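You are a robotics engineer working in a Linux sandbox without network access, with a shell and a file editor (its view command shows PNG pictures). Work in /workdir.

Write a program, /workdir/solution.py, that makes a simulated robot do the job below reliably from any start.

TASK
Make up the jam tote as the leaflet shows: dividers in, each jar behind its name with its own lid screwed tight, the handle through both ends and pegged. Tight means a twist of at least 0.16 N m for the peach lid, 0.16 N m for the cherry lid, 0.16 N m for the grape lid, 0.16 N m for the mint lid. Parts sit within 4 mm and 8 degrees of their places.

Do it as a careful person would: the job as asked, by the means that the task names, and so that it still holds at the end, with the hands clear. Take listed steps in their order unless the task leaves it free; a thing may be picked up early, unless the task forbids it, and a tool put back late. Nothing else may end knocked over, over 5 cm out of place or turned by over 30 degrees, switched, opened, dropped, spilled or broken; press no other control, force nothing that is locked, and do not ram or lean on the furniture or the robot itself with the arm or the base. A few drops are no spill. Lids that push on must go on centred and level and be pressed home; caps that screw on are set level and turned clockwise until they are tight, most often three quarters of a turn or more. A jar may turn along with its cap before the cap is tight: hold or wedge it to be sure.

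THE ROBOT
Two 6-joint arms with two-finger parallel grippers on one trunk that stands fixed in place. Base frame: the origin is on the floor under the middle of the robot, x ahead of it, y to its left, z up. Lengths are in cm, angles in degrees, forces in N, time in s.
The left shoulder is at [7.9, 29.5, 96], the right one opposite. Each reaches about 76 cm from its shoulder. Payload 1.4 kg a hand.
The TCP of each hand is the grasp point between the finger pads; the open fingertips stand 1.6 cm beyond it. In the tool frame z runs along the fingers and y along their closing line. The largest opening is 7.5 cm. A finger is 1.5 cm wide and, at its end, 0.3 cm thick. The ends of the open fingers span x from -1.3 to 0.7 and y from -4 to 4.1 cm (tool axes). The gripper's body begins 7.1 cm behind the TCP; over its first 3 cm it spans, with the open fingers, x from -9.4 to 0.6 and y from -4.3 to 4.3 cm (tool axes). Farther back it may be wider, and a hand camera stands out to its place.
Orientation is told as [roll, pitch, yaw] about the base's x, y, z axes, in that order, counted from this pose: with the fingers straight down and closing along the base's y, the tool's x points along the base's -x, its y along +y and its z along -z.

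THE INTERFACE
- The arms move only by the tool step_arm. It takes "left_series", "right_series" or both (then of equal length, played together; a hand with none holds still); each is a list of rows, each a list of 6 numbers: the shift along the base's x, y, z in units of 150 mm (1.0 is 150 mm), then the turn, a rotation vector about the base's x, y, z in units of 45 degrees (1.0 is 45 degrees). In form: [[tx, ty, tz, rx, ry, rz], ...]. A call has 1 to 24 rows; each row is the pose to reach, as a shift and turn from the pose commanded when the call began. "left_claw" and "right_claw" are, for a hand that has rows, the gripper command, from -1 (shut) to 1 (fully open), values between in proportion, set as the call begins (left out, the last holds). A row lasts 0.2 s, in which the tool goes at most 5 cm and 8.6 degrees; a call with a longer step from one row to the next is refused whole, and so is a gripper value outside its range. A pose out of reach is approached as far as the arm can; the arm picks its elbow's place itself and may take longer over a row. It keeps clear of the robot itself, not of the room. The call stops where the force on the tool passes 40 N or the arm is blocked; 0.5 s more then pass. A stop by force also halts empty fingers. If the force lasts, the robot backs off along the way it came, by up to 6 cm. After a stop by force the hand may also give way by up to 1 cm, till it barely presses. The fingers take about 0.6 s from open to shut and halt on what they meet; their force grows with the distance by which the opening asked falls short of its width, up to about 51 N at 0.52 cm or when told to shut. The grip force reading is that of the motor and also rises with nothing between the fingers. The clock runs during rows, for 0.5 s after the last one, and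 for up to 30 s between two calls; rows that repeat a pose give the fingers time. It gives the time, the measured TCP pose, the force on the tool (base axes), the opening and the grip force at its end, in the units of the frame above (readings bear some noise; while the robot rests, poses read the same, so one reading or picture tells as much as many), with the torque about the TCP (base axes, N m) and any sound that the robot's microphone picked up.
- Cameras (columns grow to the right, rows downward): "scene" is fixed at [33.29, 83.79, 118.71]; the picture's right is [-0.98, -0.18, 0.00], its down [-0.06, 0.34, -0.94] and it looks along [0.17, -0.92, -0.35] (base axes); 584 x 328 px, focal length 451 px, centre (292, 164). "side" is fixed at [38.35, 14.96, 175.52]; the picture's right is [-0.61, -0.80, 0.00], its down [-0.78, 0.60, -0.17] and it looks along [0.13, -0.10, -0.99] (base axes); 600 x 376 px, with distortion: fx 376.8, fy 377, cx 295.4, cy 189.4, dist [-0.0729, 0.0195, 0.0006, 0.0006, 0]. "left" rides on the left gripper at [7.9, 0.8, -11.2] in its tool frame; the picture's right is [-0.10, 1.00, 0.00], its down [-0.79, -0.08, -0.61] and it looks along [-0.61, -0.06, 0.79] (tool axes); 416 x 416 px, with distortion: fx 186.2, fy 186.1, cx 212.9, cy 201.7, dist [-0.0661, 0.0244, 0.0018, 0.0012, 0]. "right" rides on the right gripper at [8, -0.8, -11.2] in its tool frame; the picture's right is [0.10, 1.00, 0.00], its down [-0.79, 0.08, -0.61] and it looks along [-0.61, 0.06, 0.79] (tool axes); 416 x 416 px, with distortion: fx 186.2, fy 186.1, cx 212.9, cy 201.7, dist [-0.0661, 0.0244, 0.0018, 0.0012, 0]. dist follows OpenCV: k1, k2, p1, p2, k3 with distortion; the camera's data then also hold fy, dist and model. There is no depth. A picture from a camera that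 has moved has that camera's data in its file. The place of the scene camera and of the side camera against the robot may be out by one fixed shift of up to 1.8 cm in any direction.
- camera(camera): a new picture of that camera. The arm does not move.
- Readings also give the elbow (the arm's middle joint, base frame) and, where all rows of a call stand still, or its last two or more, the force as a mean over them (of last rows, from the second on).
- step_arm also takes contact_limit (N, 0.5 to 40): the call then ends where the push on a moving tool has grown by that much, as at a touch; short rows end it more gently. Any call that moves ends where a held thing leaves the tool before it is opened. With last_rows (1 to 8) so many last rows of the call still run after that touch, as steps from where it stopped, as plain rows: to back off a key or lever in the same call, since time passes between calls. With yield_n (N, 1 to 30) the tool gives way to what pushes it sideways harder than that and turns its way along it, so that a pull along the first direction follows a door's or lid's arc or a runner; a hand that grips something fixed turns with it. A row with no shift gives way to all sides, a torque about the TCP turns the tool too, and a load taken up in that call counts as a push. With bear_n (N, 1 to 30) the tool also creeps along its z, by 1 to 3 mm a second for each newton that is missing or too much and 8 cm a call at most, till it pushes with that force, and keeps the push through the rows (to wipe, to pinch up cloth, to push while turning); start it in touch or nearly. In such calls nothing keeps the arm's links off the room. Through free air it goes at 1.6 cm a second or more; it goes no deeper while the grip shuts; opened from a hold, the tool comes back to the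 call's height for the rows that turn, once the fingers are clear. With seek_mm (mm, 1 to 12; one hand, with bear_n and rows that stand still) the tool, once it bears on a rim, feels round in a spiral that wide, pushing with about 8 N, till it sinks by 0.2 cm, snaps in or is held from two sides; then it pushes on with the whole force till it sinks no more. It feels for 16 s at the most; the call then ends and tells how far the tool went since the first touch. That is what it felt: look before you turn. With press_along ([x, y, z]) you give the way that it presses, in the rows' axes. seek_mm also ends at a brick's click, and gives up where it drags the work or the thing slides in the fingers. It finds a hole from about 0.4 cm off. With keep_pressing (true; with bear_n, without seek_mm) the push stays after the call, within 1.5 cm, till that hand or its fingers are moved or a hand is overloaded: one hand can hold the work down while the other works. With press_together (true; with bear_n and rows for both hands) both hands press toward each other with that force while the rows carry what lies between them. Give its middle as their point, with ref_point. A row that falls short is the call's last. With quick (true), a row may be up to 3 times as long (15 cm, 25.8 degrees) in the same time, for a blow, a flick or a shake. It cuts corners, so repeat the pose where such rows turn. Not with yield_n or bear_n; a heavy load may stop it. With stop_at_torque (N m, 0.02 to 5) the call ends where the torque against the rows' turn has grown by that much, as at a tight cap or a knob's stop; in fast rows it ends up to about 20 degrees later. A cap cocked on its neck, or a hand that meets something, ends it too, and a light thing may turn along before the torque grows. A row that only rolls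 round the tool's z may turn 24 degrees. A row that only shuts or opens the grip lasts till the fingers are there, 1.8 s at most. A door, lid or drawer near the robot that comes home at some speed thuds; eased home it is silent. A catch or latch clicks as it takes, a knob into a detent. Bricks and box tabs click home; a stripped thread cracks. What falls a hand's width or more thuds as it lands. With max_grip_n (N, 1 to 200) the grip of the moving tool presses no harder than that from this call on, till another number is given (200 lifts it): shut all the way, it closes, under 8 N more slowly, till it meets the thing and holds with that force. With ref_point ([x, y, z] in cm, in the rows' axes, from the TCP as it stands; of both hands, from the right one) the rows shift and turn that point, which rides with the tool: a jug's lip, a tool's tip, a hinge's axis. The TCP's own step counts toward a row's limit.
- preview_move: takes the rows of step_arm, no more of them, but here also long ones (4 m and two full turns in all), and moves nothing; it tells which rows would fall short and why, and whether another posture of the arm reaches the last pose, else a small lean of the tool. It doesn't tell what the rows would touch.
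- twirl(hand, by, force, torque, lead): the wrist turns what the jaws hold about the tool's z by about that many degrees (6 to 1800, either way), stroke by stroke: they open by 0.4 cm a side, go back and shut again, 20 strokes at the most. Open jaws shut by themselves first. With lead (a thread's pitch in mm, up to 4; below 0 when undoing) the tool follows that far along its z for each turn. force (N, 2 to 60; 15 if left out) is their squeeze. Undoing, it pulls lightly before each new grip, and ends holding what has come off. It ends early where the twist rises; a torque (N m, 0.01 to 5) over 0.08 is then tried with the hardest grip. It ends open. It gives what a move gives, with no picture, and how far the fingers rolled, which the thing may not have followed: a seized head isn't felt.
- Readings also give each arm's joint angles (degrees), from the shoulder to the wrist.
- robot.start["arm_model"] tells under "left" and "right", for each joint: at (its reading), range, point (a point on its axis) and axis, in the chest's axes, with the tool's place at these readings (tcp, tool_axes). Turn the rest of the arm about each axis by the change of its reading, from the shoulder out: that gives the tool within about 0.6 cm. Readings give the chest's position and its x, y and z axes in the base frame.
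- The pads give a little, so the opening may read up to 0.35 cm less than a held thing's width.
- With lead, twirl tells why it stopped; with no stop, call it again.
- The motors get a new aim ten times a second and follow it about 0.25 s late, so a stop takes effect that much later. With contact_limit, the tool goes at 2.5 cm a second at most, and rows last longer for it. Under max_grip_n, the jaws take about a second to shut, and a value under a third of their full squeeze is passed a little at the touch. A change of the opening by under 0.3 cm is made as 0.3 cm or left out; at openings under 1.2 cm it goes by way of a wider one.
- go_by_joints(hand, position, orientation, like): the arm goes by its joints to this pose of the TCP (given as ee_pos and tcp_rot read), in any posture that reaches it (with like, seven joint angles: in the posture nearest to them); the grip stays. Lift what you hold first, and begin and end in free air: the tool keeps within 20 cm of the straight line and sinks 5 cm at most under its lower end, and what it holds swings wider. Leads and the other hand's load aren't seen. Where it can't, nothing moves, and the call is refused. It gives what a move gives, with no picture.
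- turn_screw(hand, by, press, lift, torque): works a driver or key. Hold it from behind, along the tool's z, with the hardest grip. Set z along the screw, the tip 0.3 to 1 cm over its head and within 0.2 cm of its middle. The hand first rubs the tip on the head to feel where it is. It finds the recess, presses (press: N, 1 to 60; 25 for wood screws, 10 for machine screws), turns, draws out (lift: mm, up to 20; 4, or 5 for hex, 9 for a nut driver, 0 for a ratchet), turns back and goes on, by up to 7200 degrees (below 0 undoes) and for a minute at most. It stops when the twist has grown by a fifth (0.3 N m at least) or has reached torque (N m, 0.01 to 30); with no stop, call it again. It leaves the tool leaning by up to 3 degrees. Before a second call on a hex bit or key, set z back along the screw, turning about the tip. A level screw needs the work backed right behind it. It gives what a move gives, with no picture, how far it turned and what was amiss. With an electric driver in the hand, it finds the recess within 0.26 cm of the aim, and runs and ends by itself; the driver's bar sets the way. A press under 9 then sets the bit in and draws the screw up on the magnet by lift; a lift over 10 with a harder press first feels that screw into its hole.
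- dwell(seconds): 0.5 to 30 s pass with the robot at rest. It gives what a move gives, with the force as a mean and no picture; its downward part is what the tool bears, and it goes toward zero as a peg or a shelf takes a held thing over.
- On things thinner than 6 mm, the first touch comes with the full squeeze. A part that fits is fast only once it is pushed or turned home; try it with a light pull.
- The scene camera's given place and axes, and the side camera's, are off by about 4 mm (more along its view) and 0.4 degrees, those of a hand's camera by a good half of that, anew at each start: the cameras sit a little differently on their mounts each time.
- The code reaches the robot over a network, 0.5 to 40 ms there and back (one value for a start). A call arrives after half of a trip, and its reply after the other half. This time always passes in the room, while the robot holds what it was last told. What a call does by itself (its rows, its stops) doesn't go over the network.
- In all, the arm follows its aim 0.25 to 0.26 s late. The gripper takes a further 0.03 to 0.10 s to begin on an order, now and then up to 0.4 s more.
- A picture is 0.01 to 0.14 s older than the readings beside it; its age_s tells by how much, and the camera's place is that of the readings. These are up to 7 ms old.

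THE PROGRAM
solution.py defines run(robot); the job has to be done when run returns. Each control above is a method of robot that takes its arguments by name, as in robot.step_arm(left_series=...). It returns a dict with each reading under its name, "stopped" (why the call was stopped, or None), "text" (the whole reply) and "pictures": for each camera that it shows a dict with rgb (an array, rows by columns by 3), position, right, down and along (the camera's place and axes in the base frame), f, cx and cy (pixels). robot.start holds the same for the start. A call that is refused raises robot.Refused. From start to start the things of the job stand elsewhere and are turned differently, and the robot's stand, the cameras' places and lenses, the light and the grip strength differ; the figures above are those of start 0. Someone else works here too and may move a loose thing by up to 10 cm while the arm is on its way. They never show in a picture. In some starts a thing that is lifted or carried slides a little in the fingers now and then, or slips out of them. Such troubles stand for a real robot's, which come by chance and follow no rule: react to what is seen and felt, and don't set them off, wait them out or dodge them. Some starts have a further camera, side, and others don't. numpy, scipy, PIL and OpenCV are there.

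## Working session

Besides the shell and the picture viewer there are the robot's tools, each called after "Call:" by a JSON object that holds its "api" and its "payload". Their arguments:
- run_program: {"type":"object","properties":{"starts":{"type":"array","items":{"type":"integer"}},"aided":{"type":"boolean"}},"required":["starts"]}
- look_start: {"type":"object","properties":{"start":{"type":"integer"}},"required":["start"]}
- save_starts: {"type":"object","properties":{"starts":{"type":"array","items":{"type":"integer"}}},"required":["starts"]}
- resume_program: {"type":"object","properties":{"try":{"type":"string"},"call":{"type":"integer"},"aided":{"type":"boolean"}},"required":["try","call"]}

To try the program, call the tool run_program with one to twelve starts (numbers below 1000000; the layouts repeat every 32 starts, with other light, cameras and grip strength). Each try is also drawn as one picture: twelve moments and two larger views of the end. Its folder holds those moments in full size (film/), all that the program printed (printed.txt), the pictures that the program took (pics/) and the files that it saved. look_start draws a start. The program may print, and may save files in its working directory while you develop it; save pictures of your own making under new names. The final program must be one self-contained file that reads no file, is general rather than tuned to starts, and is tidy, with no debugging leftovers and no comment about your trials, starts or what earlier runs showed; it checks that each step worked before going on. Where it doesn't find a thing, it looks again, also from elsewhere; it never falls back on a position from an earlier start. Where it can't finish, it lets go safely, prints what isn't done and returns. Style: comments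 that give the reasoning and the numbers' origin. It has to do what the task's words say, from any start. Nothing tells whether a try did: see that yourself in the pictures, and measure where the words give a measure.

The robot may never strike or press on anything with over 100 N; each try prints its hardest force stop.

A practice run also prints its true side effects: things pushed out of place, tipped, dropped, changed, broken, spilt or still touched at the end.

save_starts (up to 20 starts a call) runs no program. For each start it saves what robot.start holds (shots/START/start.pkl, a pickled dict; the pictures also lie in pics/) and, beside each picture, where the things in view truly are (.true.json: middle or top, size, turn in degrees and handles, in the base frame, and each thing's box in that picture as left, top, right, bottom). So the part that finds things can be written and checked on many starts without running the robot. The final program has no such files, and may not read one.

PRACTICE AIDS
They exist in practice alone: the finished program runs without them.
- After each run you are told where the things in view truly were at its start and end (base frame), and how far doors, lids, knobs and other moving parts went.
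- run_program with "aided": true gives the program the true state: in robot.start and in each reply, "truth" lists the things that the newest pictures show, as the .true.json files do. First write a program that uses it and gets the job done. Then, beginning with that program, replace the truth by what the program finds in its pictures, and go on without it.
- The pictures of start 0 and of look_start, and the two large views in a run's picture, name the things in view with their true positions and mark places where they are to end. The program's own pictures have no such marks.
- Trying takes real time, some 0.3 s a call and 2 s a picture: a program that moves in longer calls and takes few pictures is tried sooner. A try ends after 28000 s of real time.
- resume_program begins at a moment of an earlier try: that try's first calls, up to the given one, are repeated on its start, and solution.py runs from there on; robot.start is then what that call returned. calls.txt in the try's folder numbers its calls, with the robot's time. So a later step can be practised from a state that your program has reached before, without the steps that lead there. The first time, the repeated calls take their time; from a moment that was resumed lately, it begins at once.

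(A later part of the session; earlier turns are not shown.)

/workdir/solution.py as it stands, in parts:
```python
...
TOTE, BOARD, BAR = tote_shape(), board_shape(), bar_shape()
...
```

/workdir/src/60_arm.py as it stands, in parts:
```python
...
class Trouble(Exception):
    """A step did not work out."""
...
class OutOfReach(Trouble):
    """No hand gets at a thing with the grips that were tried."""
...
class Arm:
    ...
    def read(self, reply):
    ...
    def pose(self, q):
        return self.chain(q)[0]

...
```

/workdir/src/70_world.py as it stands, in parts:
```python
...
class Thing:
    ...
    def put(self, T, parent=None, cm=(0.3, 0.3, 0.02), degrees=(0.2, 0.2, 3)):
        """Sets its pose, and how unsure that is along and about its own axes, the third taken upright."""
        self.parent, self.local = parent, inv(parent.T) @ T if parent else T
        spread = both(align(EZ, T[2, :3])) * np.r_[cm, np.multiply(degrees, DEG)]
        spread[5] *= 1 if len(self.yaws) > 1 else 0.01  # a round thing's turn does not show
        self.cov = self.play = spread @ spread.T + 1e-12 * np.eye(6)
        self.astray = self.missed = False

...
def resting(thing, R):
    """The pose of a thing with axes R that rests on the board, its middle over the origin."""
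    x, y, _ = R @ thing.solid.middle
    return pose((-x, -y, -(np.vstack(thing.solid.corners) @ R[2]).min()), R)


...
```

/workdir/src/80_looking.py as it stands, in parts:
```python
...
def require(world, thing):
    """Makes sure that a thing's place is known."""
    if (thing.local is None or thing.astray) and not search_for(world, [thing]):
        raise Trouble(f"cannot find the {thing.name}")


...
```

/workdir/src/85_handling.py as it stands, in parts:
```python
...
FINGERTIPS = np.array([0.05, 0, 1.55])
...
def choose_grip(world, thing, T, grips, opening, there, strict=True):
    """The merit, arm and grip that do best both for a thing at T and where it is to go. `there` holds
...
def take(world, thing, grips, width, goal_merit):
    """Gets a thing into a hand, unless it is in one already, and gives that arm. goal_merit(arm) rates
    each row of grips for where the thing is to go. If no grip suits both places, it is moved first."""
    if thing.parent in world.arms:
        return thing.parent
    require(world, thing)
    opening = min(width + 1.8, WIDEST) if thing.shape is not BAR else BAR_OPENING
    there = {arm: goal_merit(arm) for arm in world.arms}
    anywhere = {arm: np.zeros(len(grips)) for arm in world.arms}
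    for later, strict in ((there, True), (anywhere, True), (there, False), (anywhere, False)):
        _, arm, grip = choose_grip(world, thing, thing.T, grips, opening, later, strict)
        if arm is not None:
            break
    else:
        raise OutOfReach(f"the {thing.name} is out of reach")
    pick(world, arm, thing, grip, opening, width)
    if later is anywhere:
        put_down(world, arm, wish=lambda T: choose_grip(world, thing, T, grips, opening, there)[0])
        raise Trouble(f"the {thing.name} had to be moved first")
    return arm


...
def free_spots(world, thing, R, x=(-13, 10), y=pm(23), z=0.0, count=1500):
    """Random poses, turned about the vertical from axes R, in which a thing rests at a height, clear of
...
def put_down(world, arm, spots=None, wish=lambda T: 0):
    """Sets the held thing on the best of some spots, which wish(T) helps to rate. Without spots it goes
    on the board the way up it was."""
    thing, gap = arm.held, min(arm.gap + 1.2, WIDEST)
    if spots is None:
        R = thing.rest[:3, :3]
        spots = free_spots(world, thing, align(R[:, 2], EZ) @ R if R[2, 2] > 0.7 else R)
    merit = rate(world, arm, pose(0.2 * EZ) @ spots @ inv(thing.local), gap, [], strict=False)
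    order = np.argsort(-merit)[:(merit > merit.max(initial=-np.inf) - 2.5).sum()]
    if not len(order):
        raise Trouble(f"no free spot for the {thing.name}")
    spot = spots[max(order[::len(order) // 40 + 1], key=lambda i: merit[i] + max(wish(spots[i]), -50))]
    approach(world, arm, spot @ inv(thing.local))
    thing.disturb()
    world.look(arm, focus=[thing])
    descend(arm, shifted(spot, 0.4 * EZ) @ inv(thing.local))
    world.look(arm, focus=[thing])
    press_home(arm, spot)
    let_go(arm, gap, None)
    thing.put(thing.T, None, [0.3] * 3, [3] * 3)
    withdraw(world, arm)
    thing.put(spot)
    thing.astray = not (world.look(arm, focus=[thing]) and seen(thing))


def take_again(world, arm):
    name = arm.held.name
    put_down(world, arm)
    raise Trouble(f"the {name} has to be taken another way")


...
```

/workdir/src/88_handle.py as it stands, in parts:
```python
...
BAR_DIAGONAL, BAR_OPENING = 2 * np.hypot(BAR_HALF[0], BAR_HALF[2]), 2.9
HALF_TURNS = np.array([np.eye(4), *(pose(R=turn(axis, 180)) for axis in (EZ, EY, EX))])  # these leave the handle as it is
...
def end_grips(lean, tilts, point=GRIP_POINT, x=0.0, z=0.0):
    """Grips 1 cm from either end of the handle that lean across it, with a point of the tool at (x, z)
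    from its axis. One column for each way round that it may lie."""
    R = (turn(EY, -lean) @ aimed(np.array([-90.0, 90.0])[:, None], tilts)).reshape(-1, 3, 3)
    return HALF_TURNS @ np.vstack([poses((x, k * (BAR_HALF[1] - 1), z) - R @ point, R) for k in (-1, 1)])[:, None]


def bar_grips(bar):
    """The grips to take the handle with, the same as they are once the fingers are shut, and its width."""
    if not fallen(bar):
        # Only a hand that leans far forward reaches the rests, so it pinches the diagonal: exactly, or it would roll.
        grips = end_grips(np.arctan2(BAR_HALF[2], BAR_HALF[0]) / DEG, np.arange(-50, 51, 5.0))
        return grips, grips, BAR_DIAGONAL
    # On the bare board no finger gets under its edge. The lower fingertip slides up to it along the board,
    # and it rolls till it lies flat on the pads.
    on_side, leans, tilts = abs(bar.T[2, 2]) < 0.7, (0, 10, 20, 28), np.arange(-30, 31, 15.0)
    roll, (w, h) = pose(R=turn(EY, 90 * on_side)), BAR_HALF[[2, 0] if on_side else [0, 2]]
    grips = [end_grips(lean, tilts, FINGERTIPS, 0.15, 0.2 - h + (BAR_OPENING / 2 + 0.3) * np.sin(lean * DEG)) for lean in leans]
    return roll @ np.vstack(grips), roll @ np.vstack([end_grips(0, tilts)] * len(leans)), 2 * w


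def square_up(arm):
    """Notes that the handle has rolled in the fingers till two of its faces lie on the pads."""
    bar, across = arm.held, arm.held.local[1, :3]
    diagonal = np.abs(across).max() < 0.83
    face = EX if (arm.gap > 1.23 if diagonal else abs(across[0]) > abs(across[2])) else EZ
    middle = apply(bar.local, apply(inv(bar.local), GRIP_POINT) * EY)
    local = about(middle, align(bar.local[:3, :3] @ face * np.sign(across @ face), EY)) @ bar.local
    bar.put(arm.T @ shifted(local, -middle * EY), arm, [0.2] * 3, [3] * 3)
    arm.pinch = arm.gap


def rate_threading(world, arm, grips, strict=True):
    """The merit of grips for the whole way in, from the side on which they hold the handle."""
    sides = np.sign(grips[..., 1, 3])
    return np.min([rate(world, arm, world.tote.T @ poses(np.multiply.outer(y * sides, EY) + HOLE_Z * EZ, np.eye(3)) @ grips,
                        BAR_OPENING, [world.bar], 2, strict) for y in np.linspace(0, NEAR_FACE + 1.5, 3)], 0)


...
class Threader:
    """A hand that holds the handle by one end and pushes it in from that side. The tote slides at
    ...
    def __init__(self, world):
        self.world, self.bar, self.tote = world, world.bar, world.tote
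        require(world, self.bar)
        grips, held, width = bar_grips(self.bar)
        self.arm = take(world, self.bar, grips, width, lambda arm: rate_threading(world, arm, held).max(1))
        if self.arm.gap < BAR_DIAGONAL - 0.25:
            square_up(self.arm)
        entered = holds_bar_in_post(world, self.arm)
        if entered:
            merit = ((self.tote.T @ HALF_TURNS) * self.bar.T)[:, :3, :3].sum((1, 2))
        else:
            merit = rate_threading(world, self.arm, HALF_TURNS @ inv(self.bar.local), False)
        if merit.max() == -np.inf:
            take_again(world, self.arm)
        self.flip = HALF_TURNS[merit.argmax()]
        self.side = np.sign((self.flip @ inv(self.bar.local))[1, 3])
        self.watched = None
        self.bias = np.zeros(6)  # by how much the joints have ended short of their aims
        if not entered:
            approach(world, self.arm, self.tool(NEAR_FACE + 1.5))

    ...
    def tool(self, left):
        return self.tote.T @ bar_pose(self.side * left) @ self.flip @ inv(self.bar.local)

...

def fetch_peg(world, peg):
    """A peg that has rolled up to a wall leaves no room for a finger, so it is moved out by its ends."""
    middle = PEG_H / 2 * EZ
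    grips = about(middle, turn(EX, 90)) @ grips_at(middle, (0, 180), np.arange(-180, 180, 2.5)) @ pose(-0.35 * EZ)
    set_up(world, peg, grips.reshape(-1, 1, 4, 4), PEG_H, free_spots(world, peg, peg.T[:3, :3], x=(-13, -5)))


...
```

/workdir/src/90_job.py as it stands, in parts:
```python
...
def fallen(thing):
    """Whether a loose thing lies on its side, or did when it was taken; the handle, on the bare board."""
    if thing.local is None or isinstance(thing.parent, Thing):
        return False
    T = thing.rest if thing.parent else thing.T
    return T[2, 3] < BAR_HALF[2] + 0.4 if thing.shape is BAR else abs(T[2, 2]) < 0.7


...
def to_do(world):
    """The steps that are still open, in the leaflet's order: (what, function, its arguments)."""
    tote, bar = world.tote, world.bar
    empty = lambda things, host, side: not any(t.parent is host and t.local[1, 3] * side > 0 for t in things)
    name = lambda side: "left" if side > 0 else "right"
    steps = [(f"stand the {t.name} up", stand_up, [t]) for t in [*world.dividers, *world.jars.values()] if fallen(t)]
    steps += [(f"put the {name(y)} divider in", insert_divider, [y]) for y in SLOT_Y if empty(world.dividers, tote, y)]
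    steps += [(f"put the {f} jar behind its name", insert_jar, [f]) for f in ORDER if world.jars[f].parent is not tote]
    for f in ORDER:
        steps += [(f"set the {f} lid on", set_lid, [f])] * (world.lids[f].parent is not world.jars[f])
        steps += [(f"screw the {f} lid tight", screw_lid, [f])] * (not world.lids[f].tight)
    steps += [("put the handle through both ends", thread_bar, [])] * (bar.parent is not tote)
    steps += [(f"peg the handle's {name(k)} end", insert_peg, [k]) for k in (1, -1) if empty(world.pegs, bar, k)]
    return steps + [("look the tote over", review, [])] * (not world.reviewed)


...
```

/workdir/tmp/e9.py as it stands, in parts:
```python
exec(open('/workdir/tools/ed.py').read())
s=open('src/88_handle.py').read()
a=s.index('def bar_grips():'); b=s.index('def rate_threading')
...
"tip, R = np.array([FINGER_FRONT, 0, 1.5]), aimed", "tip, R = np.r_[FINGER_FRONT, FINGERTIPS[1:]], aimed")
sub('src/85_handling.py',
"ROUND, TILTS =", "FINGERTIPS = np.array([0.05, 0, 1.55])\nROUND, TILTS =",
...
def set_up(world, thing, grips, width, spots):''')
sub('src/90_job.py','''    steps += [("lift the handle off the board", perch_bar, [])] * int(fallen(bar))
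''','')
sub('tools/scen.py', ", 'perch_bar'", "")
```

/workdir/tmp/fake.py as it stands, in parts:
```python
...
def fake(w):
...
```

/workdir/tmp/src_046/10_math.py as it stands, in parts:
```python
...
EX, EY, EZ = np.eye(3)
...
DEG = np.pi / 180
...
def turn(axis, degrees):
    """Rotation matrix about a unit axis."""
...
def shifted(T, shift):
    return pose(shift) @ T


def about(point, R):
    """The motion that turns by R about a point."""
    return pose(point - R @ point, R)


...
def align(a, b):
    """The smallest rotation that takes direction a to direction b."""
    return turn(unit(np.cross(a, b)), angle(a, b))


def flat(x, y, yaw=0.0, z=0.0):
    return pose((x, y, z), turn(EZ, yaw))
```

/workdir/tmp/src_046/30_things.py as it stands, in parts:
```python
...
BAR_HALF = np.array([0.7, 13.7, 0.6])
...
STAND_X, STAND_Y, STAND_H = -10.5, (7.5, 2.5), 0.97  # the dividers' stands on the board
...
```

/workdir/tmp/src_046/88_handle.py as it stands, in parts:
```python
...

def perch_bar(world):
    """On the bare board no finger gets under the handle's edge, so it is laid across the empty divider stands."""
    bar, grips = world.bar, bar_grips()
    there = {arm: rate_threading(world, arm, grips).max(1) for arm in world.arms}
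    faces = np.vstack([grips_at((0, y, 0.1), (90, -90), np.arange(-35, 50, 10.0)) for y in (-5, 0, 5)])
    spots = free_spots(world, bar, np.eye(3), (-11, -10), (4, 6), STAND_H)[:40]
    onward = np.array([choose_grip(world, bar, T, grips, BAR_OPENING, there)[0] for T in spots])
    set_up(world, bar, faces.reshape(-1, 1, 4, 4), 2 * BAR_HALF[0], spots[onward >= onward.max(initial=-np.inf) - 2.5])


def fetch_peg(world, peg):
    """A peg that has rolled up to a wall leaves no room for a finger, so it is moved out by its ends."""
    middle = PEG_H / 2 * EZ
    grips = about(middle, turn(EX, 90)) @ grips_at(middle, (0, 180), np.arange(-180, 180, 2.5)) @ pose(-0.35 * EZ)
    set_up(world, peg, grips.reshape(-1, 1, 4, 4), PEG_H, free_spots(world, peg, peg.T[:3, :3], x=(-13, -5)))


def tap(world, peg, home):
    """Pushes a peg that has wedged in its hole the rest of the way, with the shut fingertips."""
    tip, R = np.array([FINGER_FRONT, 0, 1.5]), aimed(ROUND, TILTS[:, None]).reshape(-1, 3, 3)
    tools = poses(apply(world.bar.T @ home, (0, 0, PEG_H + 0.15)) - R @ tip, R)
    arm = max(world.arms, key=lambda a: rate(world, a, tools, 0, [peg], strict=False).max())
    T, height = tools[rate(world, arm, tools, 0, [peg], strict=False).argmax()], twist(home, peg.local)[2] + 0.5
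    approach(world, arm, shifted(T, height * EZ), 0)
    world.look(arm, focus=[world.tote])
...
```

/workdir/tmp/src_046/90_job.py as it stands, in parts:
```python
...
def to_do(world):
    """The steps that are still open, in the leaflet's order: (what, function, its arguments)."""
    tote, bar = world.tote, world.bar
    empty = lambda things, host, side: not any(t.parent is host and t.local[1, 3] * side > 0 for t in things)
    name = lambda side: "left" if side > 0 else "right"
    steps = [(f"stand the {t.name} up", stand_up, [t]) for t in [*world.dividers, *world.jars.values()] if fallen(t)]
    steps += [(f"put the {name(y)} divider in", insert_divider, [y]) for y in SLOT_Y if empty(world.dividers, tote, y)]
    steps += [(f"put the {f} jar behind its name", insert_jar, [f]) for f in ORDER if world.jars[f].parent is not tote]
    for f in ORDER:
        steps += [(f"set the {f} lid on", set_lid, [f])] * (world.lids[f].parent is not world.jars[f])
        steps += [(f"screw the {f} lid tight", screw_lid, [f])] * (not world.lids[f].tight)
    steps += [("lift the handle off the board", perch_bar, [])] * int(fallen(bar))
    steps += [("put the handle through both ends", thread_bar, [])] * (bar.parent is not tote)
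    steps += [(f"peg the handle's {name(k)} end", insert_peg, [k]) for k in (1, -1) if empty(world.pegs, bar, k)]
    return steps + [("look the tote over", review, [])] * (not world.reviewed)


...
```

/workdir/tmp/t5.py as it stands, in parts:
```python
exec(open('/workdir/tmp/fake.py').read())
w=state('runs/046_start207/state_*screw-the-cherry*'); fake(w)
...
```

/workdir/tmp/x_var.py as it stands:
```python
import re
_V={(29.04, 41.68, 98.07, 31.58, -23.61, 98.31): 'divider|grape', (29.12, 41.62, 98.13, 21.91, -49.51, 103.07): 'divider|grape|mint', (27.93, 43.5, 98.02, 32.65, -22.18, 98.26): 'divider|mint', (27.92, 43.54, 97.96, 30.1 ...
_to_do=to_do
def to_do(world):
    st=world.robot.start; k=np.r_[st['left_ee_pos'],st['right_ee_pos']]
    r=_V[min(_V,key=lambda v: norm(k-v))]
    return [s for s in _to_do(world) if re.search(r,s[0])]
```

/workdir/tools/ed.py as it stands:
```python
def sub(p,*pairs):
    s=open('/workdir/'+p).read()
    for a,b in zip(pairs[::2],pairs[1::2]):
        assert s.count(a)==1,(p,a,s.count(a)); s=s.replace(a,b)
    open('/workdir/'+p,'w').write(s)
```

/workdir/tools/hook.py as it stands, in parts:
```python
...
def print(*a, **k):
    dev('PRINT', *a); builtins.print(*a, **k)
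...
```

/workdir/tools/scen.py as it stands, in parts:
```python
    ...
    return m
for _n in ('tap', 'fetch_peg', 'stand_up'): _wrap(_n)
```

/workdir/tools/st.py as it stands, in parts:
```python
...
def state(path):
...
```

```bash
cd /workdir && cat > tmp/e10.py <<'EOF'
exec(open('/workdir/tools/ed.py').read())
s=open('src/88_handle.py').read()
a=s.index('def bar_grips(bar):'); b=s.index('def square_up')
s=s[:a]+'''# Only a hand that leans far forward reaches the handle's rests, so it pinches the diagonal: exactly, or it would roll.
BAR_GRIPS = end_grips(np.arctan2(BAR_HALF[2], BAR_HALF[0]) / DEG, np.arange(-50, 51, 5.0))


'''+s[b:]
b=s.index('def fetch_peg')
s=s[:b]+'''def perch_bar(world):
    """On the bare board no finger gets under the handle's edge. So the lower fingertip slides up to it
    along the board, and it is laid on its rests or across the empty divider stands."""
    bar, sideways = world.bar, turn(EY, 90)
    on_side = abs(bar.T[2, 2]) < 0.7
    w, h = BAR_HALF[[2, 0] if on_side else [0, 2]]
    leans = np.arange(0, 38 if on_side else 34, 5.5)  # with more, the upper finger would pass over it
    heights = 0.2 - h + (BAR_OPENING / 2 + 0.3) * np.sin(leans * DEG)
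    grips = np.vstack([end_grips(lean, np.arange(-30, 31, 10.0), FINGERTIPS, 0.15, z) for lean, z in zip(leans, heights)])
    arm = take(world, bar, pose(R=sideways) @ grips if on_side else grips, 2 * w + 0.1, lambda arm: np.zeros(len(grips)))
    square_up(arm)
    perches = np.vstack([[pose((11, -4, 1.8))]] + [free_spots(world, bar, R, (-11, -10), (4, 6), STAND_H)[:12] for R in (np.eye(3), sideways)])
    there = {hand: rate_threading(world, hand, BAR_GRIPS).max(1) for hand in world.arms}
    perches = perches[[choose_grip(world, bar, T, BAR_GRIPS, BAR_OPENING, there)[1] is not None for T in perches]]
    # Let go with a roll of up to 25 degrees, it settles on the nearest face.
    spots = [shifted(T @ pose(R=turn(EY, roll)) @ U, 0.008 * abs(roll) * EZ) for T in perches for roll in (-25, 0, 25) for U in HALF_TURNS]
    try:
        put_down(world, arm, np.reshape(spots, (-1, 4, 4)))
    except OutOfReach:
        take_again(world, arm)
    bar.astray = True


'''+s[b:]
open('src/88_handle.py','w').write(s)
sub('src/88_handle.py',
'''        require(world, self.bar)
        grips, held, width = bar_grips(self.bar)
        self.arm = take(world, self.bar, grips, width, lambda arm: rate_threading(world, arm, held).max(1))
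        if self.arm.gap < BAR_DIAGONAL - 0.25:
            square_up(self.arm)
''','''        self.arm = take(world, self.bar, BAR_GRIPS, BAR_DIAGONAL, lambda arm: rate_threading(world, arm, BAR_GRIPS).max(1))
        square_up(self.arm)
''',
'''    """Notes that the handle has rolled in the fingers till two of its faces lie on the pads."""
    bar, across = arm.held, arm.held.local[1, :3]
''','''    """Notes it if the opening shows that the handle has rolled till two of its faces lie on the pads."""
    bar, across = arm.held, arm.held.local[1, :3]
    if arm.gap > 2 * BAR_HALF[0] + 0.05:
        return
''')
sub('src/85_handling.py','''raise Trouble(f"no free spot for the {thing.name}")''','''raise OutOfReach(f"no free spot for the {thing.name}")''')
sub('src/90_job.py','''    steps += [("put the handle through both ends"''','''    steps += [("lift the handle off the board", perch_bar, [])] * int(fallen(bar))
    steps += [("put the handle through both ends"''')
sub('tools/scen.py', "'stand_up')", "'stand_up', 'perch_bar')")
EOF
python3 tmp/e10.py && cat > tmp/t4.py <<'EOF'
exec(open('/workdir/tmp/fake.py').read())
import time
for st in (207,205):
  for side,p,yaw,gap in ((0,(15,-4),0,1.33),(1,(15,-4),2,1.7),(1,(15,-4),2,1.13),(0,(8,-4),0,1.33),(1,(8,-4),0,1.13),(3,(11.5,-4),0,1.13)):
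    w=state('runs/046_start%d/state_*screw-the-cherry*'%st); fake(w)
    b=w.bar; b.handled=True
    T=flat(*p,yaw)@resting(b,turn(EY,90*(side%2)))
    if side>1: T=shifted(T,1.2*EZ)
    b.put(T); t=time.time(); print('--',st,side,p,gap,w.right.base[:3,3].round())
    GAP=lambda arm: gap if fallen(b) else 1.72
    for i in range(4):
        try:
            if fallen(b):
                perch_bar(w); print('   perched',b.T[:3,3].round(1),b.T[2,:3].round(2),'%.0fs'%(time.time()-t)); b.astray=False
                z=b.T[2,:3]; f=np.eye(3)[np.abs(z).argmax()]*np.sign(z[np.abs(z).argmax()]); b.put(about(b.T[:3,3],align(b.T[:3,:3]@f,EZ))@b.T)
                continue
            th=Threader(w); print('   ok', th.arm.side, 'side',th.side, 'tool', th.tool(0)[:3,2].round(2), '%.0fs'%(time.time()-t)); break
        except Trouble as e:
            print('   TR',e, b.T[:3,3].round(1), '%.0fs'%(time.time()-t))
            if 'out of reach' in str(e): break
EOF
OMP_NUM_THREADS=1 timeout 550 python3 tmp/t4.py
```

```text
-- 207 0 (15, -4) 1.33 [-56.   9. -75.]
   perched [-11.    5.5   1.8] [0.42 0.   0.91] 17s
   ok right side -1.0 tool [ 0.56  0.5  -0.66] 22s
-- 207 1 (15, -4) 1.7 [-56.   9. -75.]
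   TR the fingers missed the handle [15.  -4.   0.7] 0s
   TR the fingers missed the handle [15.  -4.   0.7] 1s
   TR the fingers missed the handle [15.  -4.   0.7] 1s
   TR the fingers missed the handle [15.  -4.   0.7] 2s
-- 207 1 (15, -4) 1.13 [-56.   9. -75.]
   perched [-10.9   4.4   1.9] [-0.91 -0.    0.42] 11s
   ok right side -1.0 tool [ 0.59 -0.42 -0.69] 18s
-- 207 0 (8, -4) 1.33 [-56.   9. -75.]
   perched [-10.6   5.7   1.8] [0.42 0.   0.91] 6s
   ok right side -1.0 tool [ 0.56  0.5  -0.66] 9s
-- 207 1 (8, -4) 1.13 [-56.   9. -75.]
   perched [-10.9   5.8   1.7] [-1.  0.  0.] 13s
   ok right side -1.0 tool [ 0.56 -0.5  -0.66] 22s
-- 207 3 (11.5, -4) 1.13 [-56.   9. -75.]
   TR the handle had to be moved first [-11.3 -14.6   0.7] 16s
   perched [-10.8   5.5   1.9] [-0.91  0.    0.42] 24s
   ok right side -1.0 tool [ 0.59 -0.42 -0.69] 33s
-- 205 0 (15, -4) 1.33 [-57.  -6. -75.]
   perched [-10.2   5.7   1.9] [-0.91 -0.    0.42] 11s
   ok right side -1.0 tool [ 0.53  0.57 -0.62] 16s
-- 205 1 (15, -4) 1.7 [-57.  -6. -75.]
   TR the fingers missed the handle [15.  -4.   0.7] 0s
   TR the fingers missed the handle [15.  -4.   0.7] 1s
   TR the fingers missed the handle [15.  -4.   0.7] 1s
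   TR the fingers missed the handle [15.  -4.   0.7] 2s
-- 205 1 (15, -4) 1.13 [-57.  -6. -75.]
   perched [-10.1   4.3   1.9] [-0.91 -0.    0.42] 7s
   TR no free way for the right arm [-10.1   4.3   1.9] 12s
   TR no free way for the right arm [-10.1   4.3   1.9] 16s
   TR no free way for the right arm [-10.1   4.3   1.9] 21s
-- 205 0 (8, -4) 1.33 [-57.  -6. -75.]
   perched [-10.8   5.4   1.6] [0. 0. 1.] 7s
   ok right side -1.0 tool [ 0.56  0.5  -0.66] 18s
-- 205 1 (8, -4) 1.13 [-57.  -6. -75.]
   perched [-11.    4.9   1.7] [-1.  0.  0.] 10s
   ok right side -1.0 tool [ 0.5   0.64 -0.58] 14s
-- 205 3 (11.5, -4) 1.13 [-57.  -6. -75.]
   TR the handle had to be moved first [-10.5 -21.4   0.7] 9s
   perched [-10.7   5.6   1.7] [-1.  0.  0.] 23s
   ok right side -1.0 tool [ 0.53  0.57 -0.62] 30s
```

```bash
cd /workdir && python3 - <<'EOF'
exec(open('/workdir/tools/ed.py').read())
sub('src/88_handle.py','''    w, h = BAR_HALF[[2, 0] if on_side else [0, 2]]
''','','0.2 - h + (BAR','0.2 - BAR_HALF[0 if on_side else 2] + (BAR','2 * w + 0.1, lambda','1.45, lambda')
EOF
python3 tools/variant.py "0:handle through|lift the handle|FAR=handle" "1:handle through|lift the handle|FAR=handle|NEAR" "2:handle through|lift the handle|DROP=handle" "3:left divider|stand|DROP=divider" "6:left divider|stand|TIP=divider" "7:peach jar|stand|TIP=peach jar" "10:grape jar|stand|TIP=grape jar" "12:handle|TAP" "13:peach|stand|DROP=peach lid" "15:handle through|left end|DROP=peg" "16:mint|stand|TIP=mint lid" "17:left divider|stand|FAR=divider" && python3 tools/build.py tools/hook.py tmp/x_var.py tools/scen.py && OMP_NUM_THREADS=1 python3 -c "
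import solution"
```

```text
(no output)
```

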